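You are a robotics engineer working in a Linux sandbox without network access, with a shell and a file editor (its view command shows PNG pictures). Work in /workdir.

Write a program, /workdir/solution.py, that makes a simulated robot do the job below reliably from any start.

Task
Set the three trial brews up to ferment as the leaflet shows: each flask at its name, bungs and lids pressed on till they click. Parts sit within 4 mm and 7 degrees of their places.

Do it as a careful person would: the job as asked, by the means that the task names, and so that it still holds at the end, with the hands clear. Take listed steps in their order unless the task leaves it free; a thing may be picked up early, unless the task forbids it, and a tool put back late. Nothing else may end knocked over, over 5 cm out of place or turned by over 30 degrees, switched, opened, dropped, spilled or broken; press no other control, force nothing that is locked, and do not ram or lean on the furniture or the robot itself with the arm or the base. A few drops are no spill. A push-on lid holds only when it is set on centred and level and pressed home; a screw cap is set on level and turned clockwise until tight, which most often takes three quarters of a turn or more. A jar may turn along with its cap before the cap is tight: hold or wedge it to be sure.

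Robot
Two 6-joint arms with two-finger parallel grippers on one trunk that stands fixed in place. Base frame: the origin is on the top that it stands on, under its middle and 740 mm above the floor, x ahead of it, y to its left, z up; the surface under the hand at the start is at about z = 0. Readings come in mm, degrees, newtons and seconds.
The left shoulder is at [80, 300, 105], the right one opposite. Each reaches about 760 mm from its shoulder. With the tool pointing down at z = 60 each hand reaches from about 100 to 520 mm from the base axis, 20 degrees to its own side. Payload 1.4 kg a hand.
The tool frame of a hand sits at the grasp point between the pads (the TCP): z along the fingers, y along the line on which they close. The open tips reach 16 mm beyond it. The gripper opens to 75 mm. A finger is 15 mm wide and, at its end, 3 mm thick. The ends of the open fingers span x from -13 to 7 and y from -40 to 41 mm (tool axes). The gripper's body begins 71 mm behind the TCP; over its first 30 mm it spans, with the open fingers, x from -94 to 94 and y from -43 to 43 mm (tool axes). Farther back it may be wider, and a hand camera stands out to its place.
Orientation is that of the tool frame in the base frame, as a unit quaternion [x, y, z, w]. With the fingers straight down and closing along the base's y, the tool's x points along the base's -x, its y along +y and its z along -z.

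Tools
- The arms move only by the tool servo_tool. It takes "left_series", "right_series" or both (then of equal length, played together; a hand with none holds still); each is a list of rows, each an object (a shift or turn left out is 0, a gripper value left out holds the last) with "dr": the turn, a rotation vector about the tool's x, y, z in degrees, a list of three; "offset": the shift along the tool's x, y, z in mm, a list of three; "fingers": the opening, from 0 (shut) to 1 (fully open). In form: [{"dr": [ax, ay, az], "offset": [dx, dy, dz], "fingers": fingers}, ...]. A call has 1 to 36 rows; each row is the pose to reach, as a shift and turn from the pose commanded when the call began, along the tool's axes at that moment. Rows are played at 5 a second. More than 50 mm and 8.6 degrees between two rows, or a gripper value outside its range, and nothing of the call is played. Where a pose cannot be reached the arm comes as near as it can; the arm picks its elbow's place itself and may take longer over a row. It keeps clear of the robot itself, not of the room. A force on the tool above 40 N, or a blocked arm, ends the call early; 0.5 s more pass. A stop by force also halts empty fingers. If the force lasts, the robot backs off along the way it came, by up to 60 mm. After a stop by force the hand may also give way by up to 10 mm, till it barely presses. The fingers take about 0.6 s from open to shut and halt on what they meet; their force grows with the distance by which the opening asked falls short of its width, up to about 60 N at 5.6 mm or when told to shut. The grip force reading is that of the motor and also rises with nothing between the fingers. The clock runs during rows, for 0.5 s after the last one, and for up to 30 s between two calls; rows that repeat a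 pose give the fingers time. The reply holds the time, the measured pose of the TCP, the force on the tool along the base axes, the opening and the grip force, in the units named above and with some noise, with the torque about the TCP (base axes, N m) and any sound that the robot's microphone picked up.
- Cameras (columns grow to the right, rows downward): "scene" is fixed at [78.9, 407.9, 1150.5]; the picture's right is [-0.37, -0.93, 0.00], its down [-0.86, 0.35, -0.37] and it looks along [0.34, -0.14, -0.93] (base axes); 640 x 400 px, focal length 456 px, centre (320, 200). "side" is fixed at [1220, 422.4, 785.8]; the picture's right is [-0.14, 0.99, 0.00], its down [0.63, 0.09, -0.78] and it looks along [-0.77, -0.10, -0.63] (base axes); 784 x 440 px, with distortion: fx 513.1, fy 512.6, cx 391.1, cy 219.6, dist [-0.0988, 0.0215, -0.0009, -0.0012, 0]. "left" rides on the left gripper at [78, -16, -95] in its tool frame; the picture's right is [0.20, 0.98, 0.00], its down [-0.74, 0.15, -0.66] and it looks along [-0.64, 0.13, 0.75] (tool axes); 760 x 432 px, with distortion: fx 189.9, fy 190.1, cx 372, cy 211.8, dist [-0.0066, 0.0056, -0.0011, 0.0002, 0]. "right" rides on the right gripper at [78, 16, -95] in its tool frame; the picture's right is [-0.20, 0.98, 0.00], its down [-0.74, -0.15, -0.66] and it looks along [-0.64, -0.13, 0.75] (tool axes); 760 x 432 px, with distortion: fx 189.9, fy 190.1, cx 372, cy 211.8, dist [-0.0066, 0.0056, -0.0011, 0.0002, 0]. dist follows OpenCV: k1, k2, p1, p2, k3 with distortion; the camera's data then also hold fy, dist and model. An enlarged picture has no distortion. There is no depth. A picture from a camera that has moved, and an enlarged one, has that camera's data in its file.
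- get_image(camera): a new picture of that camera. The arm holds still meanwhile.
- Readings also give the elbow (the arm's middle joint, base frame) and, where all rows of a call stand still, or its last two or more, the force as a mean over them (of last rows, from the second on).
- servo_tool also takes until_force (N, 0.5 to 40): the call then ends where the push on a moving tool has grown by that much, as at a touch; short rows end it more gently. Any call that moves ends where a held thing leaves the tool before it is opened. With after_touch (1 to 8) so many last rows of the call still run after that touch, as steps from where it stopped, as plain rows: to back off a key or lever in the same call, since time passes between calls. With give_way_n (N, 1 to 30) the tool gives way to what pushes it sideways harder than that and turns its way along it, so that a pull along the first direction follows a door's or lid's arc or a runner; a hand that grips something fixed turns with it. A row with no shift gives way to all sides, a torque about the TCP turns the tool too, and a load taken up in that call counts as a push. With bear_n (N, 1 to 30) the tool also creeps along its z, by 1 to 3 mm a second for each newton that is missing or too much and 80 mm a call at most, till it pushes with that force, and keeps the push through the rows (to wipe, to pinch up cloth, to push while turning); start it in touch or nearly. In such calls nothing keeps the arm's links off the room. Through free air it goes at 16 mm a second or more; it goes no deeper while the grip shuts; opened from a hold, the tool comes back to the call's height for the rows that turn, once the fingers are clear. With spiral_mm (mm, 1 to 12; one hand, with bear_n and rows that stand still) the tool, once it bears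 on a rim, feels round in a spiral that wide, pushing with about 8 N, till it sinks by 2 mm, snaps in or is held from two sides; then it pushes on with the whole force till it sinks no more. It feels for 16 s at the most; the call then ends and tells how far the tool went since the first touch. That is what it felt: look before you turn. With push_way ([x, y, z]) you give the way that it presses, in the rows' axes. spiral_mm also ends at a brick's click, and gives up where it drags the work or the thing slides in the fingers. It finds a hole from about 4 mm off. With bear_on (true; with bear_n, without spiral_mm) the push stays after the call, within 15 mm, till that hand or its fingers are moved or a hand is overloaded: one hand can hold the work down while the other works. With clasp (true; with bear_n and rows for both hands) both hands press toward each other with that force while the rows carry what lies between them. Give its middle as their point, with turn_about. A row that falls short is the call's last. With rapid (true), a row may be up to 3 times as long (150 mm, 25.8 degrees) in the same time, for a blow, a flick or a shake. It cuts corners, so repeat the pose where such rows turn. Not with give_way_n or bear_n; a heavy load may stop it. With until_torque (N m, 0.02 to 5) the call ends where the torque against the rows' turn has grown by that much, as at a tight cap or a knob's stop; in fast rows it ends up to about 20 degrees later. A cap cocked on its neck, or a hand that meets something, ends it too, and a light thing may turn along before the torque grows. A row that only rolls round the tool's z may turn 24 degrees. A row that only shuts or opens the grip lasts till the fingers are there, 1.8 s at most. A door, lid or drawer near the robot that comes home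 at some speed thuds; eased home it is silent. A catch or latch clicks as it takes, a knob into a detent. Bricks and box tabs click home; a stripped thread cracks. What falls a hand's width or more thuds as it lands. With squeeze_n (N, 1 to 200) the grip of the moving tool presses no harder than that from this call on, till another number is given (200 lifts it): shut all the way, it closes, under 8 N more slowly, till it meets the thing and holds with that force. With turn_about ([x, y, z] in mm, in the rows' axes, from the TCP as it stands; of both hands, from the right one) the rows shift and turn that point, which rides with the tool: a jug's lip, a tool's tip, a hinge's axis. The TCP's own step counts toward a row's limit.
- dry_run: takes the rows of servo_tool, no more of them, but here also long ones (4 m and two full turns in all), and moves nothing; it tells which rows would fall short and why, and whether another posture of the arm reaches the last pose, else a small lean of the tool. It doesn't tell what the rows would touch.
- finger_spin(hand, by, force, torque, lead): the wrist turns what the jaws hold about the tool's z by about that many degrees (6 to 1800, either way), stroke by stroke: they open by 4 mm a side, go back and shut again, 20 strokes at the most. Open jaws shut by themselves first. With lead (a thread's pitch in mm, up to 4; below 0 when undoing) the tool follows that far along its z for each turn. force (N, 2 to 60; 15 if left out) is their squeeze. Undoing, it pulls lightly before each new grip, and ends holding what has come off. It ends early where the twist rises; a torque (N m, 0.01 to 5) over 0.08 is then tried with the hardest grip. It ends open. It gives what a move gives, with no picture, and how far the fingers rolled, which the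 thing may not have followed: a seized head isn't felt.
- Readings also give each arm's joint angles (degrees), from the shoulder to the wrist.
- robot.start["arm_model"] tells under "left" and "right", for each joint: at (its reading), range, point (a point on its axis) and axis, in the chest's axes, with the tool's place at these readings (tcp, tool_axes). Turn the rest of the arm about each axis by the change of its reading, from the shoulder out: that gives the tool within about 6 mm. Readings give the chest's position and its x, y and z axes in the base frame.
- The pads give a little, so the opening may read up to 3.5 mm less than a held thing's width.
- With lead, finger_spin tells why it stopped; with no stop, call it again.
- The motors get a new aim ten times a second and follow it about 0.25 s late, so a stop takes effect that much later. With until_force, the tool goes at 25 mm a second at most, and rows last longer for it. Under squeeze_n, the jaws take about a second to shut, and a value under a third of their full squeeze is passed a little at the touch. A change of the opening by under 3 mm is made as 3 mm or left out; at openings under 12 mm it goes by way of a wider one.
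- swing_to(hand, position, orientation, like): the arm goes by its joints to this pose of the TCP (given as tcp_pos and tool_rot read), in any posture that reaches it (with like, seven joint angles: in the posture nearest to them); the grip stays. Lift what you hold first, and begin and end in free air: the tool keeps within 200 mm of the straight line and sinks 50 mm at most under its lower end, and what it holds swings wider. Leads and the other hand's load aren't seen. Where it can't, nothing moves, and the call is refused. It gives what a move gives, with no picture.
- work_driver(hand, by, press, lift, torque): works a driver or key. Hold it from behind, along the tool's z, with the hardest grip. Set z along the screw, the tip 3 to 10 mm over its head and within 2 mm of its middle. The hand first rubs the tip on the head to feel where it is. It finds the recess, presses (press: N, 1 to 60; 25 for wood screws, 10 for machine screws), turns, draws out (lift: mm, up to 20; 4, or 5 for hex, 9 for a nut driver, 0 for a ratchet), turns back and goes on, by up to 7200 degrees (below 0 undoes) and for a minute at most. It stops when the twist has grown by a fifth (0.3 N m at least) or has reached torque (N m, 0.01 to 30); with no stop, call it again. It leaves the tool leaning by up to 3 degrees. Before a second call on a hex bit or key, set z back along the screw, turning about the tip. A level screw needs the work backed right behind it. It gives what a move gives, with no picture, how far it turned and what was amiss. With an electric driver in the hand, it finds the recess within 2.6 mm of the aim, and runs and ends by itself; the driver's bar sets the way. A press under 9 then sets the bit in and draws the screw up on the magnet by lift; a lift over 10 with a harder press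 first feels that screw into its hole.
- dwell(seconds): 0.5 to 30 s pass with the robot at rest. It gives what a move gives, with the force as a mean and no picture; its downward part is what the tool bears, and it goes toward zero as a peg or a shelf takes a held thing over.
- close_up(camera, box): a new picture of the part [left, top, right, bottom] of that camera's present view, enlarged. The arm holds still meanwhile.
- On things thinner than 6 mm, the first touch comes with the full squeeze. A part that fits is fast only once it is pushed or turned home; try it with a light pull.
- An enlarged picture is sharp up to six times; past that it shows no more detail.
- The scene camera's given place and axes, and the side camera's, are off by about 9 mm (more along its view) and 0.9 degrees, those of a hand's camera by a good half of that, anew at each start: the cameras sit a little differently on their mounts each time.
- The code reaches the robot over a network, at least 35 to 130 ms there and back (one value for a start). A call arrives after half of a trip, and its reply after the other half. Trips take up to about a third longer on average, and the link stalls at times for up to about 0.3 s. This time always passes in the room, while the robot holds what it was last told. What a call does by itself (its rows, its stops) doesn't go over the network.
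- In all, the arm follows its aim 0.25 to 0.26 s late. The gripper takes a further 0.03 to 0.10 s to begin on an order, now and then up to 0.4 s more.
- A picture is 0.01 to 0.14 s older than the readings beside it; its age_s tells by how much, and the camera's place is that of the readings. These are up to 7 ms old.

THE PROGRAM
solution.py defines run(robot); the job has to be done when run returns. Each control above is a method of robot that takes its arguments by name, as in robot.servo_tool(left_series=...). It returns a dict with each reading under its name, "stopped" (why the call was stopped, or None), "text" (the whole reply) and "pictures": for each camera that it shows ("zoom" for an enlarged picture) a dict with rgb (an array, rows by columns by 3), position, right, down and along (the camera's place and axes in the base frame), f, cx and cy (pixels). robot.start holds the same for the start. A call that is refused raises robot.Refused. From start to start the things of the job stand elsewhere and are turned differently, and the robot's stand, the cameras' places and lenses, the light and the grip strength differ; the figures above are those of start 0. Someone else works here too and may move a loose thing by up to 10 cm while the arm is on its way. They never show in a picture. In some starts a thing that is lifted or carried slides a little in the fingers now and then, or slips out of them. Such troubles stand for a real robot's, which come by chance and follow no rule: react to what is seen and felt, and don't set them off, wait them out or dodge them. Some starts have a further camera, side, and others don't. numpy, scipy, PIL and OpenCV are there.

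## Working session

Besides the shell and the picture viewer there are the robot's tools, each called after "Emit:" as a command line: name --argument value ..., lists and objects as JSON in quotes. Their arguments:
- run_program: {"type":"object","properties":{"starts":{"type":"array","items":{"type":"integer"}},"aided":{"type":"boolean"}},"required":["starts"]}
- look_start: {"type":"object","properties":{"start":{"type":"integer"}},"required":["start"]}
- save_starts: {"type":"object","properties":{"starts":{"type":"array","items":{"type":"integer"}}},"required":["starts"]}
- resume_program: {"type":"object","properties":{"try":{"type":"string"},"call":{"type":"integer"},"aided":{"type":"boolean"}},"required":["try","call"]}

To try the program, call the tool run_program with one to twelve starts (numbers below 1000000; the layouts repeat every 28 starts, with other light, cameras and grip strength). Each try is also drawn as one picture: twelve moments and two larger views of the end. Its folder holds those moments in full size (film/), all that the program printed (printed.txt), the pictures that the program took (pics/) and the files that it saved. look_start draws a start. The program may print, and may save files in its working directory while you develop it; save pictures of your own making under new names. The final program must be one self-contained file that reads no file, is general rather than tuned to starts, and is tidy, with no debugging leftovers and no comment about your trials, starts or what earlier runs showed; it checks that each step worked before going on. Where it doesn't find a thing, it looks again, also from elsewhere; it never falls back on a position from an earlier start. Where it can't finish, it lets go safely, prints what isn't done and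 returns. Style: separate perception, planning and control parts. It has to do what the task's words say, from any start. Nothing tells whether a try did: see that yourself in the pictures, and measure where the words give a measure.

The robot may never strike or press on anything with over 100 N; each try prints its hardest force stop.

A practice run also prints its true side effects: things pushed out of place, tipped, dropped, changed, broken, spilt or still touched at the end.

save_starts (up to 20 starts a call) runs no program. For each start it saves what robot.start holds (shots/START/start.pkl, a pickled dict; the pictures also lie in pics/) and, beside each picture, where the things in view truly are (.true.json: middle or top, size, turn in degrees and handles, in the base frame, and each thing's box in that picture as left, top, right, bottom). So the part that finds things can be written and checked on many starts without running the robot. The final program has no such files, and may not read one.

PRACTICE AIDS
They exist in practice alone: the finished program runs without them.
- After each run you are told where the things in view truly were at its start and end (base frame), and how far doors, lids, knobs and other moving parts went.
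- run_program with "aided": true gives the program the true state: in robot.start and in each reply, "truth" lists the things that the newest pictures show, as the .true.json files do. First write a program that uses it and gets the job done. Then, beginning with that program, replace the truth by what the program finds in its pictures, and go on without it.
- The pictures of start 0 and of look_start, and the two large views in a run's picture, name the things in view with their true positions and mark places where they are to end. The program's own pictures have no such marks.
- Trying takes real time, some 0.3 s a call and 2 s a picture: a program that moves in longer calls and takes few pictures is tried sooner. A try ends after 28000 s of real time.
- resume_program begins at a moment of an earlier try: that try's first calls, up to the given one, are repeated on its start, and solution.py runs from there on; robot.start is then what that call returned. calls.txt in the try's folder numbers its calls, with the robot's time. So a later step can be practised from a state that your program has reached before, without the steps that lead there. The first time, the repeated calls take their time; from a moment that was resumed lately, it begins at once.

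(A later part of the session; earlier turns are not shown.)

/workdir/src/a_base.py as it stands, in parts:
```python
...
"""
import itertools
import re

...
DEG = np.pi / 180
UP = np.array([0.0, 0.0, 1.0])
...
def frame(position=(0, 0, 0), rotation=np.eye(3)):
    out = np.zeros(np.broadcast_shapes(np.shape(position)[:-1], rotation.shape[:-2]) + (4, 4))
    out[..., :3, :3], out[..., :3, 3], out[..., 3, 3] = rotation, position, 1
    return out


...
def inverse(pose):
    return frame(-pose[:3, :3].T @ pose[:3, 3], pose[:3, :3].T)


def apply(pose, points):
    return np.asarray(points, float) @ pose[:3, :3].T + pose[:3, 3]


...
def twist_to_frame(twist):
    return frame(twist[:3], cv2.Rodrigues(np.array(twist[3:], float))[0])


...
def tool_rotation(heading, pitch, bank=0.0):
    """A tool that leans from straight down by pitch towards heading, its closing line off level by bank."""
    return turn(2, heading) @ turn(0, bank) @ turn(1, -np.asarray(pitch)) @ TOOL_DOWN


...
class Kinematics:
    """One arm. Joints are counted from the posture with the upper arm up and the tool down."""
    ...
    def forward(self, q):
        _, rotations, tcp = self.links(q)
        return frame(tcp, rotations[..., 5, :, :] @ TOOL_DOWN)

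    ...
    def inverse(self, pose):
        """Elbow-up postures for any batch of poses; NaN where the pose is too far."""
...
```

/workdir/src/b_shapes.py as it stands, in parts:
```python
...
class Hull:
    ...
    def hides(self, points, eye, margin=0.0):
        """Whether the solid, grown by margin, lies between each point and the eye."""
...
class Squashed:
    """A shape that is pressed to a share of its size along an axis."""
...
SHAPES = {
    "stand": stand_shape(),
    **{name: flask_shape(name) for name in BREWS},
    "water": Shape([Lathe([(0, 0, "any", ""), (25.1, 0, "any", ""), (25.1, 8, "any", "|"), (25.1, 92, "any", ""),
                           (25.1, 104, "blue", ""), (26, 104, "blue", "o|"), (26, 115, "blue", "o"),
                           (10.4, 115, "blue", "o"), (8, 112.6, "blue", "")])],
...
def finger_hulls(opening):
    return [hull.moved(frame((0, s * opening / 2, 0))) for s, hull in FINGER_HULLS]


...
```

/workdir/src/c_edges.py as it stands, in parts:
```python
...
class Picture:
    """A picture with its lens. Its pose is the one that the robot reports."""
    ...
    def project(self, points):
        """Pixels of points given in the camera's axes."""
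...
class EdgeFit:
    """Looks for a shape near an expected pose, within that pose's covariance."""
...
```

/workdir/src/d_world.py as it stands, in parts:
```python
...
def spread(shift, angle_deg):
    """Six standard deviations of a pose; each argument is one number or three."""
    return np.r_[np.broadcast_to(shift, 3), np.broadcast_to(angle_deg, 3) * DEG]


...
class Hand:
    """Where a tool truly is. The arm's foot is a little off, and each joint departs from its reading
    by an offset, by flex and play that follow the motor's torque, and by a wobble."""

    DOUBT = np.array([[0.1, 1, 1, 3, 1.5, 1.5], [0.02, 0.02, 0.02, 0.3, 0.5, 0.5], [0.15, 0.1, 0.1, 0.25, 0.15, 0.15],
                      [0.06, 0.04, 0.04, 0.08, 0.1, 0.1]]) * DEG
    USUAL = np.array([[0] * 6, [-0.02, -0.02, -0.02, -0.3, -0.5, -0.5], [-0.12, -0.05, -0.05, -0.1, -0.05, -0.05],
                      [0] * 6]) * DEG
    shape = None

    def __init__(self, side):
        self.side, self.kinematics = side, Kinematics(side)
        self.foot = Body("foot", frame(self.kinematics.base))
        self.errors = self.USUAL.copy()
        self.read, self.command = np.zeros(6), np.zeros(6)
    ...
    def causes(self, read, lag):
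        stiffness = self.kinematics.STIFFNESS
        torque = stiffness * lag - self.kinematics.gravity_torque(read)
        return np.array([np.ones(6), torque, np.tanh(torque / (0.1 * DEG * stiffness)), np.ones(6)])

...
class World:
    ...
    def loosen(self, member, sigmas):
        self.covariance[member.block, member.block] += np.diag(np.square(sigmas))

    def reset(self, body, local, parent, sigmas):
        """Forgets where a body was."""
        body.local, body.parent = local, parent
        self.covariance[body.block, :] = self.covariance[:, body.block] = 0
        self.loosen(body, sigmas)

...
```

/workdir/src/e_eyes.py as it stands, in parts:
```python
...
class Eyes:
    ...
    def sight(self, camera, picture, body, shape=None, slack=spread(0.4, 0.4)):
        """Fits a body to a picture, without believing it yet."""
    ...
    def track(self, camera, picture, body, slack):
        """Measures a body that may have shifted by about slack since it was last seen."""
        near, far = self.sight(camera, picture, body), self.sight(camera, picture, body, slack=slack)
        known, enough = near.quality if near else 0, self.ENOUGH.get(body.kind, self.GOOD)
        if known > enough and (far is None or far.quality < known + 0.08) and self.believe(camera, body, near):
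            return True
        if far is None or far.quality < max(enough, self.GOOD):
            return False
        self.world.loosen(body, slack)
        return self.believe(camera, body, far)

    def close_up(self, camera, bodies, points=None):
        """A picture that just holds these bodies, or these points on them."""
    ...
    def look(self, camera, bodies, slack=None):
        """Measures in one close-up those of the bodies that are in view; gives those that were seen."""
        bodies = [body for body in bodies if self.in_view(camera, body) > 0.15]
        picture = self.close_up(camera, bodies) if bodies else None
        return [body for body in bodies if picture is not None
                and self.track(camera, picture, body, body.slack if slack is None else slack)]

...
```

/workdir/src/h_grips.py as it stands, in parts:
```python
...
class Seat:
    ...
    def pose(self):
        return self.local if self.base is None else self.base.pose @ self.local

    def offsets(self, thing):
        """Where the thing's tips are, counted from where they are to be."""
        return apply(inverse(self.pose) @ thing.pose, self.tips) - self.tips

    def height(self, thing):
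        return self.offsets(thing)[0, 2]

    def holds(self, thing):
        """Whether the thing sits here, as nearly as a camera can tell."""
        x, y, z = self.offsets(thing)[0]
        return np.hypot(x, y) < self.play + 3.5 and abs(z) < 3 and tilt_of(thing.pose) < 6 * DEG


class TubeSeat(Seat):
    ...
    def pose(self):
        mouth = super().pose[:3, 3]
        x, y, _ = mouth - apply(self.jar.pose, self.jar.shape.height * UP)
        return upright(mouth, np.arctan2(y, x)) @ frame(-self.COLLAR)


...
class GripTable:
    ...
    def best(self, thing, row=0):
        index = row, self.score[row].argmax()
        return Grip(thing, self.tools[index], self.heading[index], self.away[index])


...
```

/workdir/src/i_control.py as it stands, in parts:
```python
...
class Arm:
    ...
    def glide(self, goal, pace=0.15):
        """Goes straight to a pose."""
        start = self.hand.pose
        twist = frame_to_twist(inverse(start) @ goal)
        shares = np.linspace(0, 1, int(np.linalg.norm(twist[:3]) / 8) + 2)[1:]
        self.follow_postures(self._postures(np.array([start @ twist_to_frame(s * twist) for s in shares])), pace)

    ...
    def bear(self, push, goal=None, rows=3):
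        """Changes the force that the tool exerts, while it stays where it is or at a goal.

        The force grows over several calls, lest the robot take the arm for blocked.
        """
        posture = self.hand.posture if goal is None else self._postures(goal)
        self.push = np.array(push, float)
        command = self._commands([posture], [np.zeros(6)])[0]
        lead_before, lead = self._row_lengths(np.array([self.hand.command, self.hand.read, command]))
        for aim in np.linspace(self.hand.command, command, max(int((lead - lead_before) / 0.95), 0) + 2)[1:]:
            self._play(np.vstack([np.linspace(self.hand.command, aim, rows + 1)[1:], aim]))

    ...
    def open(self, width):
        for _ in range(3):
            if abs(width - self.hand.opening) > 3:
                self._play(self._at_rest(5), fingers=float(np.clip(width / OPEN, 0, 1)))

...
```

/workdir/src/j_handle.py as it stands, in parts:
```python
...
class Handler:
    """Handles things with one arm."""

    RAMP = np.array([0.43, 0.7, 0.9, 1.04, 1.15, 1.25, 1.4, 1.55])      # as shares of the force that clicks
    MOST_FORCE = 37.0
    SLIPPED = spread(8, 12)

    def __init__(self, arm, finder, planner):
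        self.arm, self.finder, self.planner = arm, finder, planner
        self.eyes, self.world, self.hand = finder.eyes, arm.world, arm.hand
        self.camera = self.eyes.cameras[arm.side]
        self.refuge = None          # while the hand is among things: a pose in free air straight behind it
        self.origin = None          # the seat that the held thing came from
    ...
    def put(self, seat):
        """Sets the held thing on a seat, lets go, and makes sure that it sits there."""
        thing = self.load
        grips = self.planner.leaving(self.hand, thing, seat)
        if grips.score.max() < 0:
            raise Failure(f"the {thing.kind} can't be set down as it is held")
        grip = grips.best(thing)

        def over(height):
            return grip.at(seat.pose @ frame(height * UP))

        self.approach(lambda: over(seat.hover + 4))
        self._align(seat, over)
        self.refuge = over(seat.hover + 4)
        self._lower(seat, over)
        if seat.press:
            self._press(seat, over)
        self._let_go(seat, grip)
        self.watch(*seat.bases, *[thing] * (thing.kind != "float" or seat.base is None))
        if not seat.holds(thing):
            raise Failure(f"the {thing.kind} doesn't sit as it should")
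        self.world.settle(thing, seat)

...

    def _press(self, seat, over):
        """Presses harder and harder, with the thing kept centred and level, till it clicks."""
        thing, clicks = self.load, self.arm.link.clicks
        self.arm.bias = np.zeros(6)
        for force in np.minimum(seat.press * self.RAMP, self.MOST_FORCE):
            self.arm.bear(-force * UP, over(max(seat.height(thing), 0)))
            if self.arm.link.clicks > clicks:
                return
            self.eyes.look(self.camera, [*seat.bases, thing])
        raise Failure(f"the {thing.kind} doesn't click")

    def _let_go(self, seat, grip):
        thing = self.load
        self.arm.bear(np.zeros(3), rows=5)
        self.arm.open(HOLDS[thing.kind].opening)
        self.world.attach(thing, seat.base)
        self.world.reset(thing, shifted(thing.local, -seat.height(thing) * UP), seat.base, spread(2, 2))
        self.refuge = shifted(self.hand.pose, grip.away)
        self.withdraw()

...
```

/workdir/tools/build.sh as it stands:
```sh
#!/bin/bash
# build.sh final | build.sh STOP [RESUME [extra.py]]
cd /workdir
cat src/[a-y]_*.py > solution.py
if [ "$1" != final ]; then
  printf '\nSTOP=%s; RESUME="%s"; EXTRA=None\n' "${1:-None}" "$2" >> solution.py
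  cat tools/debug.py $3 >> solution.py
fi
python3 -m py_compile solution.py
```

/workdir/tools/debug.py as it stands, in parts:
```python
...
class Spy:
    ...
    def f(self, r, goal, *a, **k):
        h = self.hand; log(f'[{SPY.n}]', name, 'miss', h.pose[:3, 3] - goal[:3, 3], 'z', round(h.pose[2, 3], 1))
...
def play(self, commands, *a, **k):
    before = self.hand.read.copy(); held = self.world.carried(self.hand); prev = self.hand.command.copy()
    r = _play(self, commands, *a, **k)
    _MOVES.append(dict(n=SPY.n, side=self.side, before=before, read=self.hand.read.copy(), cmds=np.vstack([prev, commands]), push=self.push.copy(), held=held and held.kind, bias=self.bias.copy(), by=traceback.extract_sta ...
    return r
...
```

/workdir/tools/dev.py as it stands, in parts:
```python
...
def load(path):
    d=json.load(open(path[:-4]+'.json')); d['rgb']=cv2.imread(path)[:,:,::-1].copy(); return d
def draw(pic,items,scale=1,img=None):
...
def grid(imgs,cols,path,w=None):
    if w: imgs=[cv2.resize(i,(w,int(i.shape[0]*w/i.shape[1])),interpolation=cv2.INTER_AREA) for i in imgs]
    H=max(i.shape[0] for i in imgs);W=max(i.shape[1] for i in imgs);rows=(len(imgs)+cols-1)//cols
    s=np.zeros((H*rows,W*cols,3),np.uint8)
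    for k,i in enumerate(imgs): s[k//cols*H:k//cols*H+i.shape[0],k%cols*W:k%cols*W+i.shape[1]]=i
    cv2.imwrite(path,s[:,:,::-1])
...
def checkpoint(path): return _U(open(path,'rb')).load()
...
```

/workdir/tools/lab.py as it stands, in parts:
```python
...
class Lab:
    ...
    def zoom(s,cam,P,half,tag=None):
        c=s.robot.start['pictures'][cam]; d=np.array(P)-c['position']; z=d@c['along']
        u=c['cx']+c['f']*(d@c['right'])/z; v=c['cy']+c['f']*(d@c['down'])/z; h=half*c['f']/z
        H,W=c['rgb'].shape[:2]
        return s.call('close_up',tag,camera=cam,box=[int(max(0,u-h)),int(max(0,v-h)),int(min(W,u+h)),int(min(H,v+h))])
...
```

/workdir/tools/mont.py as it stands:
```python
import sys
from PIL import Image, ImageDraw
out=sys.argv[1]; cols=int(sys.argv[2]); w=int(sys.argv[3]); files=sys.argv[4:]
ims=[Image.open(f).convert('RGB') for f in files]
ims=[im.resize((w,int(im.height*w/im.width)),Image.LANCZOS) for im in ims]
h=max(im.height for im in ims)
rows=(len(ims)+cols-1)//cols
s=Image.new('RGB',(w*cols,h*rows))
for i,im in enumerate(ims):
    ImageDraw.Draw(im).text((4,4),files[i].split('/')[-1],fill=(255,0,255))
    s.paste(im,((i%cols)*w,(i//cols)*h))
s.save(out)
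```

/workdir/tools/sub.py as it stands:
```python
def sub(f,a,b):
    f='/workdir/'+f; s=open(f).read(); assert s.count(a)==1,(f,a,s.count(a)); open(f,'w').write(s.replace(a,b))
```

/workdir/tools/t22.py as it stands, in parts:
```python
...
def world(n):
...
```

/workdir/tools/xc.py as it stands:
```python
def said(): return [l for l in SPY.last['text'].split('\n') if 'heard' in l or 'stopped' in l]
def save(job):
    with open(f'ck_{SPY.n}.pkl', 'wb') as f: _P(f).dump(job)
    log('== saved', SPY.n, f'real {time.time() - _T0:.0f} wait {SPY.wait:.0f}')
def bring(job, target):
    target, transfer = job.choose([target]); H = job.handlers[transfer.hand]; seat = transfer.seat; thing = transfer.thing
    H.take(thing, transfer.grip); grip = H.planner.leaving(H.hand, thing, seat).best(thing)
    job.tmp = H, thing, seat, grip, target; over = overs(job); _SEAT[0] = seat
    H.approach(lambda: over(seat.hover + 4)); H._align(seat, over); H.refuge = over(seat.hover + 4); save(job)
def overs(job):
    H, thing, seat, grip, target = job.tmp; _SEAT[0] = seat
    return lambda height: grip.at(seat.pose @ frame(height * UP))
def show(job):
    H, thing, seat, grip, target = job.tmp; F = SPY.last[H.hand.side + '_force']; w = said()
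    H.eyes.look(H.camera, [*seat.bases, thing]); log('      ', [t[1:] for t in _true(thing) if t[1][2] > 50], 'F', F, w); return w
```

```bash
cd /workdir && cat > tools/x11.py <<'E'
def EXTRA(job):
    H, thing, seat, grip, target = job.tmp; over = overs(job); arm = H.arm
    arm.glide(over(13), 0.08); show(job)
    arm.bias = np.zeros(6)
    for force in (12, 20, 23, 26, 29, 32, 35):
        arm.bear(-force * UP + seat.pose[:3, :3] @ (0, -4, 0), over(max(seat.height(thing), 0)))
        if show(job): break
E
tools/build.sh None /workdir/runs/029_start0/ck_249.pkl "tools/xc.py tools/x11.py"
```

```text
(no output)
```

Emit:
resume_program --try "runs/029_start0" --call 249 --aided true

```text
start 0: the program ran to its end; ended at 306 s after 12 calls; force stops 0; side effects: tb bung is still touched; picture: runs/030_start0/film.png
truly, at the start (base frame, mm): flask stand middle [441.0, 209.0, 12.0], turned -139.0 degrees; cider flask middle [576.0, 471.0, 78.0], turned -145.0 degrees; plum wine flask middle [725.0, 341.0, 78.0], turned -140.0 degrees; ginger beer flask middle [659.0, 579.0, 78.0], turned -106.0 degrees; catch jar middle [628.0, 212.0, 58.0], turned -134.0 degrees; airlock cup middle [347.0, -98.0, 52.0], turned -99.0 degrees; airlock float middle [253.0, 36.0, 15.0], turned -136.0 degrees; airlock cup middle [335.0, -167.0, 52.0], turned -99.0 degrees; airlock float middle [94.0, 69.0, 15.0], turned -147.0 degrees; blow-off tube middle [370.0, -247.0, 88.0], turned 173.0 degrees; bored bung middle [391.0, -5.0, 14.0], turned -153.0 degrees; bored bung middle [277.0, -21.0, 14.0], turned -101.0 degrees; bored bung middle [168.0, -124.0, 14.0], turned -133.0 degrees; airlock lid middle [141.0, -39.0, 6.0], turned -133.0 degrees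; airlock lid middle [128.0, -183.0, 6.0], turned -140.0 degrees; airlock holder middle [335.0, -172.0, 35.0], turned -99.0 degrees
truly, at the end (base frame, mm): flask stand middle [441.0, 209.0, 12.0], turned -139.0 degrees; cider flask middle [554.0, 300.0, 86.0], turned -167.0 degrees; plum wine flask middle [474.0, 230.0, 86.0], turned -168.0 degrees; ginger beer flask middle [394.0, 162.0, 86.0], turned -144.0 degrees; catch jar middle [328.0, 103.0, 66.0], turned -170.0 degrees; airlock cup middle [347.0, -98.0, 52.0], turned -99.0 degrees; airlock float middle [253.0, 36.0, 15.0], turned -136.0 degrees; airlock cup middle [335.0, -167.0, 52.0], turned -99.0 degrees; airlock float middle [94.0, 69.0, 15.0], turned -147.0 degrees; blow-off tube middle [370.0, -247.0, 88.0], turned 173.0 degrees; bored bung middle [391.0, -5.0, 14.0], turned -153.0 degrees; bored bung middle [395.0, 163.0, 161.0], turned -61.0 degrees; bored bung middle [168.0, -124.0, 14.0], turned -133.0 degrees; airlock lid middle [141.0, -39.0, 6.0], turned -133.0 degrees; airlock lid middle [128.0, -183.0, 6.0], turned -140.0 degrees; airlock holder middle [335.0, -172.0, 35.0], turned -99.0 degrees
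placed 0 calls 261 sim 306 real 46 wait 15 []
```

```bash
cd /workdir && cat $(ls -d runs/* | tail -1)/log.txt | cut -c1-170 | grep -v "bear\|glide"
```

```text
[251] left ginger 61/61, bung 66/66 off [[-0.2, -0.9, 14.0]] tilt [-0.   0.1] w 36.6
       [([394.0, 162.0, 86.0], [8.0, 163.0]), ([395.0, 162.0, 175.0], [161.0, 189.0])] F [2.1, -1.5, 2.6] []
[254] left ginger 60/60, bung 68/68 off [[-0.0, -2.6, 10.5]] tilt [-0.3  0.3] w 36.6
       [([395.0, 163.0, 86.0], [8.0, 164.0]), ([395.0, 165.0, 172.0], [158.0, 186.0])] F [-1.2, -3.0, 8.4] []
[257] left ginger 61/60, bung 67/67 off [[0.5, -1.4, 6.4]] tilt [-0.5  0. ] w 36.6
       [([394.0, 162.0, 86.0], [8.0, 163.0]), ([395.0, 163.0, 167.0], [153.0, 181.0])] F [-0.1, -5.2, 17.1] []
[259] left ginger 37/39, bung 67/67 off [[-0.1, -1.3, 1.6]] tilt [-1.  0.] w 36.6
       [([394.0, 162.0, 86.0], [8.0, 163.0]), ([395.0, 163.0, 167.0], [153.0, 181.0])] F [0.3, -3.5, 21.1] []
!! 260 ['heard: snap']
[261] left ginger 47/50, bung 74/74 off [[-2.1, -1.8, -2.3]] tilt [-1.1 -0.1] w 36.7
       [([394.0, 162.0, 86.0], [8.0, 163.0]), ([395.0, 163.0, 161.0], [147.0, 175.0])] F [0.5, -4.8, 23.6] ['heard: snap']
```

```bash
cd /workdir && grep "bear\|glide" runs/030_start0/log.txt; ls runs/030_start0/pics | tail -12; python3 tools/mont.py /tmp/m.png 3 520 $(ls runs/030_start0/pics/*zoom.png | tail -3)
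```

```text
[250] glide miss [0.  0.8 0.8] z 197.4
[253] bear -12.0 [385.5 158.  193.5] F [-1.2, -3.0, 8.4]
[256] bear -20.0 [385.8 157.6 188.9] F [-0.1, -5.2, 17.1]
[258] bear -23.0 [385.6 158.2 184.6] F [0.3, -3.5, 21.1]
[260] bear -26.0 [386.3 158.2 178.7] F [0.5, -4.8, 23.6]
285_zoom.json
285_zoom.png
288_zoom.json
288_zoom.png
291_zoom.json
291_zoom.png
294_zoom.json
294_zoom.png
296_zoom.json
296_zoom.png
298_zoom.json
298_zoom.png
```

View /tmp/m.png

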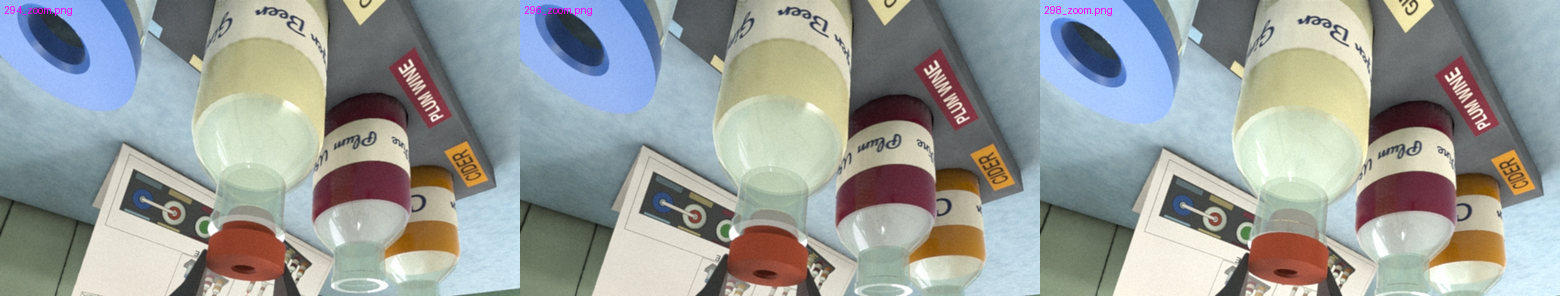

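```bash
cd /workdir && cat > /tmp/a.py <<'E'
exec(open('/workdir/tools/dev.py').read())
job=checkpoint('runs/029_start0/ck_249.pkl'); h=job.world.hands['left']; k=h.kinematics
print(np.degrees(h.errors)); print(np.degrees(np.sqrt(np.diag(job.world.covariance)[h.block])).reshape(4,6))
for run,lo,hi in (('030',0,999),('029',259,999),('028',244,260)):
  for m in pickle.load(open(f'runs/{run}_start0/moves.pkl','rb')):
    if lo<=m['n']<=hi:
        lag=m['cmds'][-1]-m['read']; print(run,m['n'],round(m['push'][2]),h.causes(m['read'],lag)[1],k.forward(m['read'])[:3,3], np.degrees(m['read']))
E
python3 /tmp/a.py
```

```text
[[-0.    0.2   0.59  3.08 -0.39  1.12]
 [-0.02 -0.04 -0.02 -0.28 -1.22 -0.68]
 [-0.15 -0.05 -0.06 -0.12 -0.01 -0.01]
 [-0.01 -0.01 -0.03 -0.09 -0.04 -0.  ]]
[[0.1  0.15 0.17 0.29 0.19 0.38]
 [0.02 0.01 0.01 0.04 0.34 0.42]
 [0.01 0.1  0.1  0.25 0.03 0.04]
 [0.05 0.04 0.03 0.05 0.07 0.08]]
030 250 0 [-0.2  -6.34 -4.91 -1.15  0.04 -0.02] [393.58 154.92 206.94] [-24.33  -4.12   5.65 -40.31   2.27   1.79]
030 252 -12 [ 0.39 -3.59 -4.06 -0.33  0.38 -0.07] [393.84 157.44 204.56] [-24.04  -4.21   6.2  -40.57   2.42   1.59]
030 253 -12 [ 1.04 -1.48 -2.75  0.37  0.73 -0.14] [392.81 159.93 200.12] [-23.79  -3.87   6.43 -40.08   2.51   1.54]
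030 255 -20 [ 1.08 -0.62 -1.34  0.77  0.66 -0.17] [392.46 160.16 195.08] [-23.8   -3.55   6.99 -40.28   2.59   1.69]
030 256 -20 [ 1.17  0.79  0.13  1.18  0.71 -0.16] [391.22 158.42 192.61] [-23.84  -3.59   7.51 -40.59   1.96   1.7 ]
030 258 -23 [ 1.13  1.29  1.74  1.39  0.68 -0.17] [390.47 157.98 187.01] [-23.87  -3.28   8.21 -40.9    1.81   1.81]
030 260 -26 [ 1.02  2.4   2.26  1.79  0.68 -0.18] [389.86 158.   180.43] [-23.84  -3.65  10.09 -42.46   1.69   1.88]
029 260 -4 [ 0.07 -3.27 -5.64 -0.42  0.04 -0.  ] [393.48 154.04 204.96] [-24.26  -4.54   6.7  -41.37   1.87   1.92]
029 262 -8 [ 0.   -2.34 -3.89 -0.06  0.03 -0.01] [393.55 153.85 203.83] [-24.24  -4.24   6.51 -41.12   1.79   1.99]
029 264 -11 [-0.13 -1.52 -3.01  0.29  0.04 -0.01] [393.36 154.24 202.19] [-24.14  -4.08   6.58 -41.02   1.68   1.98]
029 266 -14 [ 0.03 -0.84 -1.61  0.48  0.04 -0.01] [392.09 154.05 199.81] [-24.23  -3.89   6.69 -40.73   1.62   1.99]
029 268 -17 [-0.14  0.27 -0.44  0.78  0.04 -0.01] [391.56 154.34 197.49] [-24.16  -3.89   7.1  -40.89   1.52   2.06]
029 270 -20 [-0.12  1.36  0.05  1.11 -0.01 -0.13] [390.34 154.93 193.19] [-24.17  -3.89   7.87 -41.14   1.72   2.73]
029 272 -23 [ 0.12  1.27  1.7   1.38 -0.03 -0.22] [390.33 153.63 187.71] [-24.33  -3.2    8.11 -41.2    1.78   3.22]
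029 274 -26 [-0.09  1.9   2.43  1.73 -0.04 -0.19] [390.07 153.57 180.59] [-24.36  -3.02   9.37 -42.13   1.81   3.3 ]
028 244 0 [ 0.14 -5.76 -5.43 -1.11  0.02  0.06] [391.75 156.49 204.09] [-23.8   -4.55   6.59 -40.59   0.09  -2.98]
028 246 -12 [ 0.05 -3.65 -4.34 -0.37 -0.01  0.02] [391.55 156.7  200.28] [-23.79  -4.28   6.98 -40.71   0.1   -3.01]
028 247 -12 [ 0.11 -1.56 -2.84  0.3  -0.   -0.02] [390.18 156.12 197.27] [-23.88  -3.99   7.09 -40.39  -0.07  -2.99]
028 249 -20 [-0.01 -0.43 -1.11  0.63  0.01 -0.01] [389.92 156.39 194.69] [-23.8   -3.92   7.49 -40.6   -0.2   -2.99]
028 250 -20 [ 0.15  0.65  0.44  0.94  0.01 -0.02] [388.45 156.08 190.8 ] [-23.92  -3.81   8.03 -40.66  -0.22  -2.9 ]
028 252 -25 [-0.17  1.85  2.67  1.53  0.03  0.06] [387.1  154.28 184.9 ] [-24.27  -3.79   9.21 -41.49  -0.18  -2.8 ]
028 254 -29 [-0.07  4.13  3.83  1.99  0.01  0.03] [386.77 155.63 183.42] [-24.02  -4.47  10.4  -42.52  -0.32  -2.68]
028 256 -32 [ 0.33  5.58  4.46  2.31  0.   -0.  ] [386.16 155.2  182.42] [-24.11  -4.43  10.51 -42.49  -0.31  -2.59]
028 258 -35 [0.02 6.3  5.41 2.58 0.02 0.01] [386.31 155.34 180.35] [-24.03  -4.18  10.62 -42.52  -0.4   -2.49]
```

```bash
cd /workdir && ls runs/028_start0/pics | wc -l; cat > /tmp/a.py <<'E'
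exec(open('/workdir/tools/dev.py').read())
k=Kinematics('left'); job=checkpoint('runs/028_start0/ck_216.pkl'); cam=job.eyes.cameras['left']
def pics(run,ns):
    out=[]; J={f:json.load(open(f))['position'] for f in sorted(glob.glob(f'runs/{run}_start0/pics/*zoom.json'))}
    for m in pickle.load(open(f'runs/{run}_start0/moves.pkl','rb')):
        if m['n'] in ns:
            want=(k.forward(m['read'])@cam.mount)[:3,3]; f=min(J,key=lambda f:np.linalg.norm(J[f]-want)); d=load(f[:-5]+'.png')
            p=Picture(d); c=p.project(apply(inverse(cam.mount),(0,0,16))); r=int(34*p.focal[0]/135); x,y=int(c[0]),int(c[1])
            im=cv2.copyMakeBorder(d['rgb'],200,200,200,200,cv2.BORDER_CONSTANT)[y+200-int(1.3*r):y+200+int(.7*r),x+200-r:x+200+r]; out.append(cv2.resize(im,(380,380),interpolation=cv2.INTER_CUBIC)[::-1,::-1])
    return out
grid(pics('028',(250,252,256,258))+pics('029',(268,270,272,274)),4,'/tmp/m.png')
E
python3 /tmp/a.py
```

```text
228
```

View /tmp/m.png

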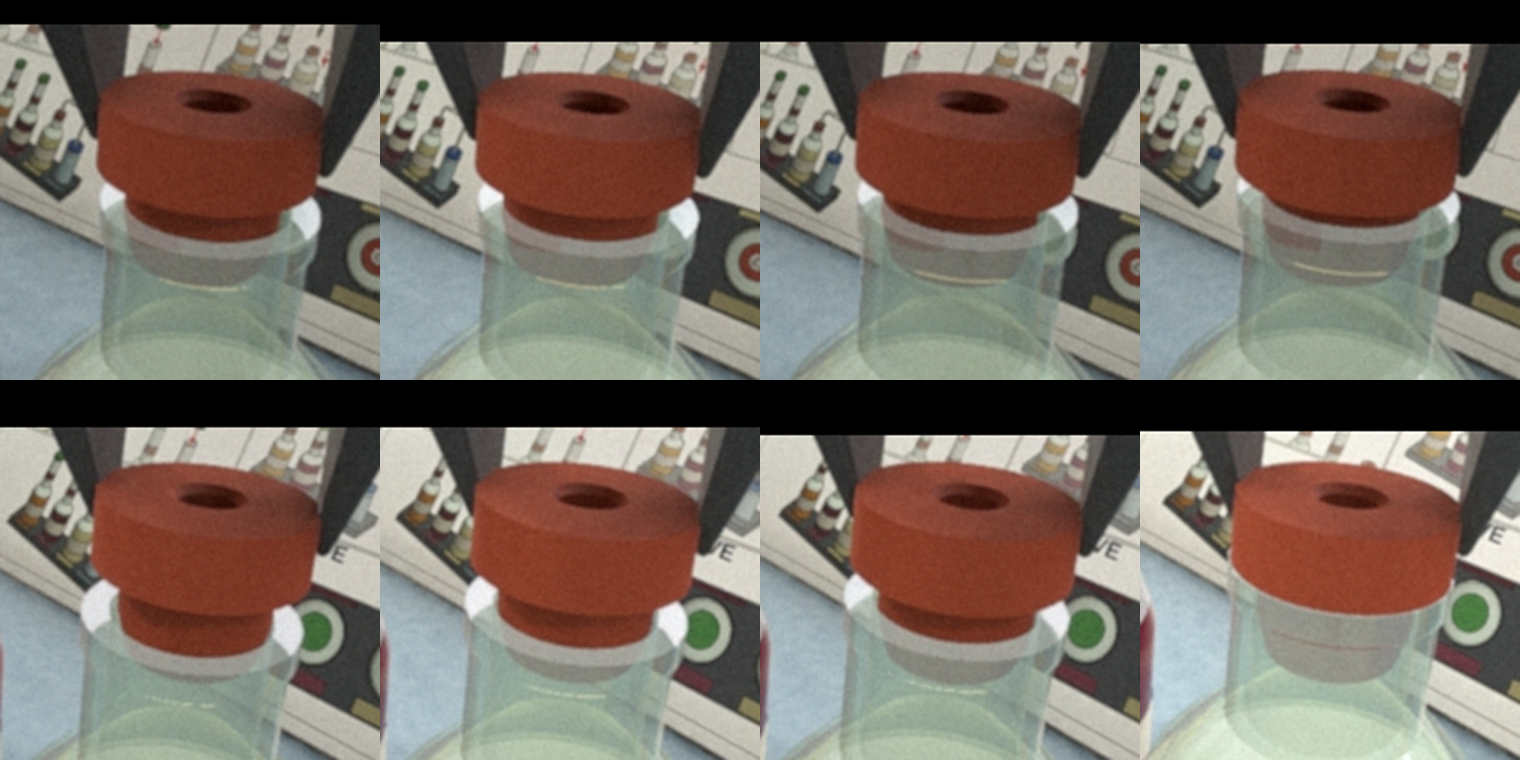

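```bash
cd /workdir && cat > /tmp/e.py <<'E'
exec(open('tools/sub.py').read())
f='src/d_world.py'
sub(f,'[0.15, 0.1, 0.1, 0.25, 0.15, 0.15],','[0.15, 0.12, 0.12, 0.25, 0.15, 0.15],')
sub(f,'[-0.12, -0.05, -0.05, -0.1, -0.05, -0.05],','[-0.14, -0.14, -0.14, -0.1, -0.05, -0.05],')
sub(f,'''    def reset(self, body,''','''    def shake(self, hand):
        """The joints may have settled otherwise in their play."""
        self.loosen(hand, np.r_[np.zeros(18), np.full(6, 0.15 * DEG)])

    def reset(self, body,''')
f='src/e_eyes.py'
sub(f,'''        near, far = self.sight(camera, picture, body), self.sight(camera, picture, body, slack=slack)
''','''        near = self.sight(camera, picture, body)
        far = self.sight(camera, picture, body, slack=np.maximum(slack, spread(2.5, 1)))
''')
sub(f,'''        self.world.loosen(body, slack)
        return''','''        self.world.loosen(body, slack)
        if camera.parent is not None and not body.held:
            self.world.shake(camera.parent)
        return''')
f='src/i_control.py'
sub(f,'''        lead_before, lead = self._row''','''        self.world.shake(self.hand)
        lead_before, lead = self._row''')
f='src/j_handle.py'
s=open(f).read()
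a=s.index('    def _press(self'); b=s.index('    def _let_go(')
s=s[:a]+'''    def _press(self, seat, over):
        """Presses harder and harder, with the thing kept centred and level. Tells whether it clicked."""
        thing, clicks = self.load, self.arm.link.clicks
        sideways = np.zeros(3)
        self.arm.bias = np.zeros(6)
        for force in np.tile(np.minimum(seat.press * self.RAMP, self.MOST_FORCE), 3):
            for _ in range(2):
                with contextlib.suppress(Stopped):
                    self.arm.bear(sideways - force * UP, over(max(seat.height(thing), 0)))
                if self.arm.link.clicks > clicks:
                    return True
                self.eyes.look(self.camera, [*seat.bases, thing])
                miss = seat.pose[:3, :2] @ seat.offsets(thing)[0, :2]
                sideways = np.clip(0.85 * sideways - 1.2 * miss, -5, 5)
                if np.linalg.norm(miss) < 1.1:
                    break
        return False

'''+s[b:]
open(f,'w').write(s)
sub(f,'''        if seat.press:
            self._press(seat, over)
        self._let_go(seat, grip)''','''        fast = not seat.press or self._press(seat, over)
        self._let_go(seat, grip)''')
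sub(f,'if not seat.holds(thing):','if not (fast and seat.holds(thing)):')
sub(f,'[0.43, 0.7, 0.9, 1.04, 1.15, 1.25, 1.4, 1.55]','[0.35, 0.6, 0.8, 0.93, 1.05, 1.17, 1.3, 1.5]')
sub(f,'MOST_FORCE = 37.0','MOST_FORCE = 36.0')
sub('src/a_base.py','import itertools\n','import contextlib\nimport itertools\n')
E
python3 /tmp/e.py; tools/build.sh None /workdir/runs/028_start0/ck_216.pkl
```

```text
(no output)
```

Emit:
resume_program --try "runs/028_start0" --call 216 --aided true

```text
start 0: the program ran to its end; ended at 531 s after 252 calls; force stops 0; side effects: none; picture: runs/031_start0/film.png
truly, at the start (base frame, mm): flask stand middle [441.0, 209.0, 12.0], turned -139.0 degrees; cider flask middle [576.0, 471.0, 78.0], turned -145.0 degrees; plum wine flask middle [725.0, 341.0, 78.0], turned -140.0 degrees; ginger beer flask middle [659.0, 579.0, 78.0], turned -106.0 degrees; catch jar middle [628.0, 212.0, 58.0], turned -134.0 degrees; airlock cup middle [347.0, -98.0, 52.0], turned -99.0 degrees; airlock float middle [253.0, 36.0, 15.0], turned -136.0 degrees; airlock cup middle [335.0, -167.0, 52.0], turned -99.0 degrees; airlock float middle [94.0, 69.0, 15.0], turned -147.0 degrees; blow-off tube middle [370.0, -247.0, 88.0], turned 173.0 degrees; bored bung middle [391.0, -5.0, 14.0], turned -153.0 degrees; bored bung middle [277.0, -21.0, 14.0], turned -101.0 degrees; bored bung middle [168.0, -124.0, 14.0], turned -133.0 degrees; airlock lid middle [141.0, -39.0, 6.0], turned -133.0 degrees; airlock lid middle [128.0, -183.0, 6.0], turned -140.0 degrees; airlock holder middle [335.0, -172.0, 35.0], turned -99.0 degrees
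truly, at the end (base frame, mm): flask stand middle [441.0, 209.0, 12.0], turned -139.0 degrees; cider flask middle [554.0, 300.0, 86.0], turned -167.0 degrees; plum wine flask middle [473.0, 231.0, 86.0], turned -159.0 degrees; ginger beer flask middle [393.0, 162.0, 86.0], turned -151.0 degrees; catch jar middle [328.0, 103.0, 66.0], turned -170.0 degrees; airlock cup middle [347.0, -98.0, 52.0], turned -99.0 degrees; airlock float middle [253.0, 36.0, 15.0], turned -136.0 degrees; airlock cup middle [335.0, -167.0, 52.0], turned -99.0 degrees; airlock float middle [94.0, 69.0, 15.0], turned -147.0 degrees; blow-off tube middle [370.0, -247.0, 88.0], turned 173.0 degrees; bored bung middle [393.0, -1.0, 14.0], turned -149.0 degrees; bored bung middle [393.0, 162.0, 161.0], turned -61.0 degrees; bored bung middle [473.0, 230.0, 161.0], turned -69.0 degrees; airlock lid middle [141.0, -39.0, 6.0], turned -133.0 degrees; airlock lid middle [128.0, -183.0, 6.0], turned -140.0 degrees; airlock holder middle [335.0, -172.0, 35.0], turned -99.0 degrees
<run_path>.Failure: too many tries
placed 6 calls 468 sim 530 real 352 wait 315 ["366 take: the bung isn't where it was", "383 take: the bung isn't where it was", "398 take: the bung isn't where it was", "415 take: the bung isn't where it was", "432 take: the bung isn't where it was", "449 take: the bung isn't where it was", "464 take: the bung isn't where it was"]
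```

```bash
cd /workdir && cat runs/031_start0/log.txt | cut -c1-150 | sed -n '/_press/,/checkpoint/p' | grep -v glide; cat runs/031_start0/log.txt | cut -c1-150 | sed -n '/place bung:ci$/,$p' | head -40
```

```text
  [251 t295] _press L on ginger 
   [253] bear -9.8 [386.3 155.1 195.4] F [-0.8, -0.5, 6.2]
   [254] left ginger 62/61, bung 67/68 off [[-1.4, 0.1, 13.0]] tilt [ 0.4 -0.2] w 36.7
   [255] bear -9.8 [384.9 156.2 195. ] F [1.7, -1.6, 9.3]
   [256] left ginger 64/63, bung 67/67 off [[-1.2, 0.1, 13.0]] tilt [ 0.3 -0.1] w 36.7
   [258] bear -16.8 [385.6 156.5 191.5] F [1.9, -0.8, 12.7]
   [259] left ginger 63/63, bung 69/69 off [[-0.9, -0.1, 9.3]] tilt [-0.3 -0.4] w 36.7
   [260] bear -22.4 [381.7 155.  185.2] F [5.1, -1.4, 17.7]
   [261] left ginger 59/59, bung 66/66 off [[1.4, -0.0, 4.1]] tilt [-0.9 -0.1] w 36.7
   !! 262 ['heard: snap']
   [262] bear -22.4 [384.7 158.1 181. ] F [2.2, -0.6, 20.0]
  [262 t306] _let_go L on ginger h-21/p35
   [263] bear 0.0 [386.  161.  183.1] F [1.1, -1.6, 4.1]
  [266] left ginger 57/57, bung 85/84 off [[0.1, 0.0, 0.1]] tilt [ 0.4 -0.1]
  true [('ginger b', [393.0, 162.0, 86.0], [8.0, 163.0]), ('bored bu', [393.0, 162.0, 161.0], [147.0, 175.0])]
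== checkpoint 266 placed 5 real 82 wait 73
  [295 t349] _press L on plum 
   [297] bear -9.8 [466.1 227.7 193.5] F [0.8, -0.6, 6.7]
   [298] left plum 64/64, bung 66/66 off [[0.5, -2.1, 12.8]] tilt [0.  0.3] w 36.6
   [299] bear -9.8 [465.1 226.2 193.3] F [-0.4, 0.9, 7.2]
   [300] left plum 63/63, bung 70/70 off [[0.4, -1.6, 12.5]] tilt [-0.1  0.5] w 36.6
   [302] bear -16.8 [464.7 226.5 191.9] F [2.6, 2.3, 15.6]
   [303] left plum 62/62, bung 70/70 off [[0.4, -1.3, 11.6]] tilt [-0.2  0.5] w 36.6
   [304] bear -16.8 [465.9 227.  193.4] F [2.3, 4.2, 15.7]
   [305] left plum 62/62, bung 67/67 off [[0.2, -1.3, 11.2]] tilt [-0.2  0.4] w 36.6
   [306] bear -22.4 [464.4 226.  189. ] F [0.2, 3.9, 19.6]
   [307] left plum 63/63, bung 70/70 off [[0.5, -1.1, 10.4]] tilt [-0.2  0.5] w 36.6
   [308] bear -22.4 [464.5 226.3 190.5] F [3.1, 4.2, 21.0]
   [309] left plum 63/62, bung 65/65 off [[0.8, -0.8, 9.0]] tilt [-0.3  0.7] w 36.6
   [310] bear -26.0 [465.4 226.  184.1] F [0.8, 5.1, 21.1]
   [311] left plum 65/65, bung 67/67 off [[0.2, -1.3, 6.3]] tilt [-0.5  1. ] w 36.6
   [312] bear -26.0 [465.5 225.7 186.8] F [1.7, 5.3, 24.9]
   [313] left plum 62/63, bung 66/66 off [[-0.1, -1.2, 6.5]] tilt [-0.4  1.5] w 36.6
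   [314] bear -29.4 [465.1 225.5 187.3] F [2.3, 3.8, 27.9]
   [315] left plum 62/62, bung 65/66 off [[-0.1, -1.1, 6.5]] tilt [-0.4  1.6] w 36.6
   [316] bear -32.8 [465.  225.3 187.1] F [5.3, 5.6, 29.7]
   [317] left plum 61/61, bung 64/65 off [[-0.0, -1.0, 6.3]] tilt [-0.4  1.6] w 36.6
   [318] bear -36.0 [465.2 225.5 186.4] F [4.5, 5.1, 30.9]
   [319] left plum 64/64, bung 66/66 off [[-0.1, -1.0, 5.6]] tilt [-0.5  1.6] w 36.6
   [320] bear -36.0 [465.2 225.2 185.8] F [3.7, 4.7, 33.5]
   [321] left plum 63/63, bung 64/65 off [[-0.5, -0.7, 5.3]] tilt [-0.5  1.6] w 36.6
   [322] bear -9.8 [464.  227.4 188.4] F [3.0, 3.6, 12.1]
   [323] left plum 63/63, bung 65/65 off [[-0.3, -0.3, 6.0]] tilt [-0.7  1.7] w 36.6
   [324] bear -16.8 [465.4 224.4 187.9] F [3.4, 3.8, 16.8]
   [325] left plum 62/61, bung 63/64 off [[-0.5, -0.6, 5.5]] tilt [-0.6  1.5] w 36.6
   [326] bear -22.4 [464.  225.  186.9] F [4.7, 3.7, 21.5]
   [327] left plum 65/65, bung 65/63 off [[-0.1, -0.6, 5.7]] tilt [-0.5  1.5] w 36.6
   [328] bear -26.0 [465.5 224.7 183.2] F [5.7, 3.3, 24.0]
   [329] left plum 64/64, bung 67/67 off [[-0.7, -0.9, 5.0]] tilt [-0.6  1.5] w 36.6
   [330] bear -26.0 [465.3 225.5 185.6] F [5.2, 3.7, 25.0]
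   [331] left plum 62/62, bung 64/64 off [[-0.4, -0.8, 5.3]] tilt [-0.5  1.5] w 36.6
   [332] bear -29.4 [465.4 225.3 185.9] F [4.7, 2.9, 26.2]
   [333] left plum 63/64, bung 67/67 off [[-0.3, -0.7, 5.5]] tilt [-0.5  1.5] w 36.6
   [334] bear -32.7 [465.5 225.2 186.2] F [5.3, 2.0, 31.0]
   [335] left plum 63/63, bung 64/64 off [[-0.3, -0.7, 5.4]] tilt [-0.5  1.5] w 36.6
   [336] bear -36.0 [465.3 224.9 186.6] F [6.4, 1.6, 35.4]
   [337] left plum 63/64, bung 67/67 off [[-0.3, -0.8, 5.3]] tilt [-0.6  1.5] w 36.6
   [338] bear -36.0 [464.9 225.4 186.4] F [6.2, 3.2, 35.5]
   [339] left plum 63/62, bung 65/65 off [[-0.2, -0.7, 5.5]] tilt [-0.6  1.5] w 36.6
   [340] bear -9.8 [462.9 226.1 188.6] F [2.9, 3.8, 10.2]
   [341] left plum 63/63, bung 62/64 off [[0.3, 1.0, 6.3]] tilt [-0.6  0.8] w 36.2
   [342] bear -16.8 [464.2 224.5 188. ] F [2.6, 1.5, 15.7]
   [343] left plum 63/63, bung 65/65 off [[0.3, 0.4, 5.9]] tilt [-0.5  0.5] w 36.2
   [344] bear -22.4 [463.9 225.6 183.9] F [1.4, 1.1, 20.2]
   [345] left plum 61/60, bung 64/66 off [[0.2, -0.2, 4.8]] tilt [-0.4  0.7] w 36.2
   [346] bear -26.0 [464.9 225.2 183. ] F [2.5, 0.3, 23.1]
   [347] left plum 60/60, bung 65/66 off [[0.0, -0.3, 3.7]] tilt [-0.5  0.7] w 36.2
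   !! 348 ['heard: snap']
   [348] bear -29.4 [464.6 225.1 180.3] F [0.5, 2.2, 26.0]
  [348 t396] _let_go L on plum h-12/p35
   [349] bear 0.0 [464.9 227.1 182.3] F [3.1, -0.8, 2.9]
  [352] left plum 54/54, bung 84/84 off [[0.1, -0.2, 0.3]] tilt [-0.2  0.6]
  true [('flask st', [441.0, 209.0, 12.0], [0.0, 24.0]), ('plum win', [473.0, 231.0, 86.0], [8.0, 163.0]), ('bored bu', [473.0, 230.0, 161.0], [147.0,
== checkpoint 352 placed 6 real 220 wait 200
[352 t403] place bung:ci
 chose ('bung', 'cider') 1.1 [384.1 -10.5]
 [352 t403] park R 1.22
 [352 t403] take L bung h-33/p30
  [353] round scene st tu ci 
  [355] round left ho tu gi cu cu bu bu 
  [357] round left ho tu wa cu cu bu 
  [358] left bung 83/83 at [385.2 -10.5  -0.1] tilt 0.0
  [359] glide miss [-0.6  1.1 -0.8] z 50.6
  [360] come_in miss [-2.1  1.5 -0.8] z 34.7
  [361] left bung 82/81 at [385.2 -10.5  -0.1] tilt 0.0
  [362] come_in miss [-0.1 -0.1 -0.3] z 35.3
  [363] left bung 83/83 at [385.2 -10.4  -0.1] tilt 0.0
  [364] shut 27.2 35.4
  [365] left bung NO 46/49 at [15.2 -0.9 31.8] tilt 0.1 w 27.2
  FAIL take the bung isn't where it was
[366 t422] recover the bung isn't where it was
 [367] glide miss [-0.7  1.7 -3.5] z 77.1
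 [367 t425] find bung
  again scene bung False [385.8 -10.5]
  [370] fit bung [382.  -9.] (0.77, 101)
  again right bung True [383.9  -7.9]
[370 t425] place bung:ci
 chose ('bung', 'cider') 1.11 [383.9  -7.9]
 [370 t425] park R 1.22
 [370 t425] take L bung h-36/p30
  [371] round scene st tu pl ci gi 
  [372] round left ho tu wa cu cu bu 
  [374] round left ho tu wa cu cu bu 
  [375] left bung 85/85 at [384.3  -9.5   0.2] tilt 0.0
  [376] glide miss [-3.2  2.6 -2.7] z 47.2
  [377] come_in miss [-2.7  2.2 -3.5] z 32.5
  [378] left bung 81/80 at [384.3  -9.6   0.2] tilt 0.0
  [379] come_in miss [0.5 0.6 0.6] z 36.5
  [380] left bung 83/84 at [384.3  -9.6   0.2] tilt 0.0
  [381] shut 27.0 33.7
  [382] left bung NO 44/45 at [15.8 -1.1 32.6] tilt 0.1 w 27.0
  FAIL take the bung isn't where it was
[383 t441] recover the bung isn't where it was
 [384] glide miss [ 0.4  0.2 -2.5] z 71.6
```

```bash
cd /workdir && cat >> tools/dev.py <<'E'
def pic_of(run,n,job,side='left'):
    """the first close-up of the hand camera after move n"""
    k=Kinematics(side); cam=job.eyes.cameras[side]; m=[m for m in pickle.load(open(f'{run}/moves.pkl','rb')) if m['n']<=n and m['side']==side][-1]
    J={f:json.load(open(f))['position'] for f in sorted(glob.glob(f'{run}/pics/*zoom.json'))}; want=(k.forward(m['read'])@cam.mount)[:3,3]
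    f=min(J,key=lambda f:np.linalg.norm(J[f]-want)); return Picture(load(f[:-5]+'.png'),cam.balance),m,f
E
cat > /tmp/a.py <<'E'
exec(open('/workdir/tools/dev.py').read())
job=checkpoint('runs/031_start0/ck_352.pkl'); cam=job.eyes.cameras['left']; out=[]
for n in (362,364,379,381):
    p,m,f=pic_of('runs/031_start0',n,job); print(f,p.size); out.append(np.uint8(p.rgb.clip(0,255))[::-1,::-1])
grid(out,4,'/tmp/m.png',w=400)
E
python3 /tmp/a.py
```

```text
runs/031_start0/pics/405_zoom.json [760 434]
runs/031_start0/pics/405_zoom.json [760 434]
runs/031_start0/pics/437_zoom.json [760 434]
runs/031_start0/pics/422_zoom.json [760 434]
```

View /tmp/m.png

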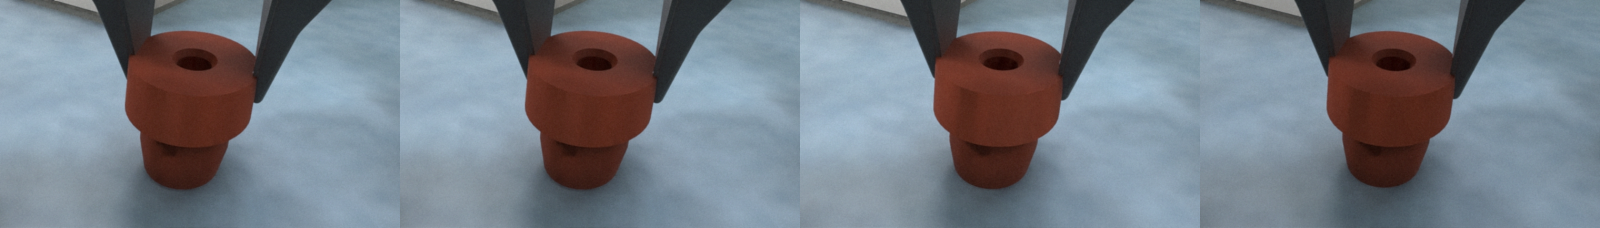

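```bash
cd /workdir && cat > /tmp/a.py <<'E'
exec(open('/workdir/tools/dev.py').read())
job=checkpoint('runs/031_start0/ck_352.pkl'); cam=job.eyes.cameras['left']; rng=np.random.default_rng(0); ims=[]
for run,n,pitch,op in (('031',364,30,27.2),('031',381,30,27.0),('028',228,35,29.2)):
    p,m,f=pic_of(f'runs/{run}_start0',n,job)
    if run=='028': pass
    R=tool_rotation(0,pitch*DEG); tool=frame(30.5*UP-6*R[:,2],R); local=inverse(tool); exp=inverse(cam.local)@local
    line=''
    for share in (.7,.74,.78,.8,.82,.85,.88,.92):
        sh=Squashed(SHAPES['bung'],local[1,:3],share)
        def hidden(P):
            P=apply(cam.local,P); return np.any([h.hides(P,cam.local[:3,3],.5) for h in finger_hulls(op)],0)
        s=EdgeFit(p,sh,exp,np.diag(spread(2,(3,3,.01))**2),hidden,rng).best(); line+=f' {share}:{s.quality:.2f}'
        if share==.8: ims.append(draw(p,[(sh,s.pose,(0,255,0))])[::-1,::-1]); loc=(cam.local@s.pose@twist_to_frame(s.twist*0))[:3,3]
    print(op,(op+1.2)/38,line,loc)
grid(ims,3,'/tmp/m.png',w=520)
E
python3 /tmp/a.py
```

```text
Traceback (most recent call last):
  File "/tmp/a.py", line 13, in <module>
    if share==.8: ims.append(draw(p,[(sh,s.pose,(0,255,0))])[::-1,::-1]); loc=(cam.local@s.pose@twist_to_frame(s.twist*0))[:3,3]
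                             ~~~~^^^^^^^^^^^^^^^^^^^^^^^^^^^
  File "<string>", line 9, in draw
AttributeError: 'Squashed' object has no attribute 'pieces'
```

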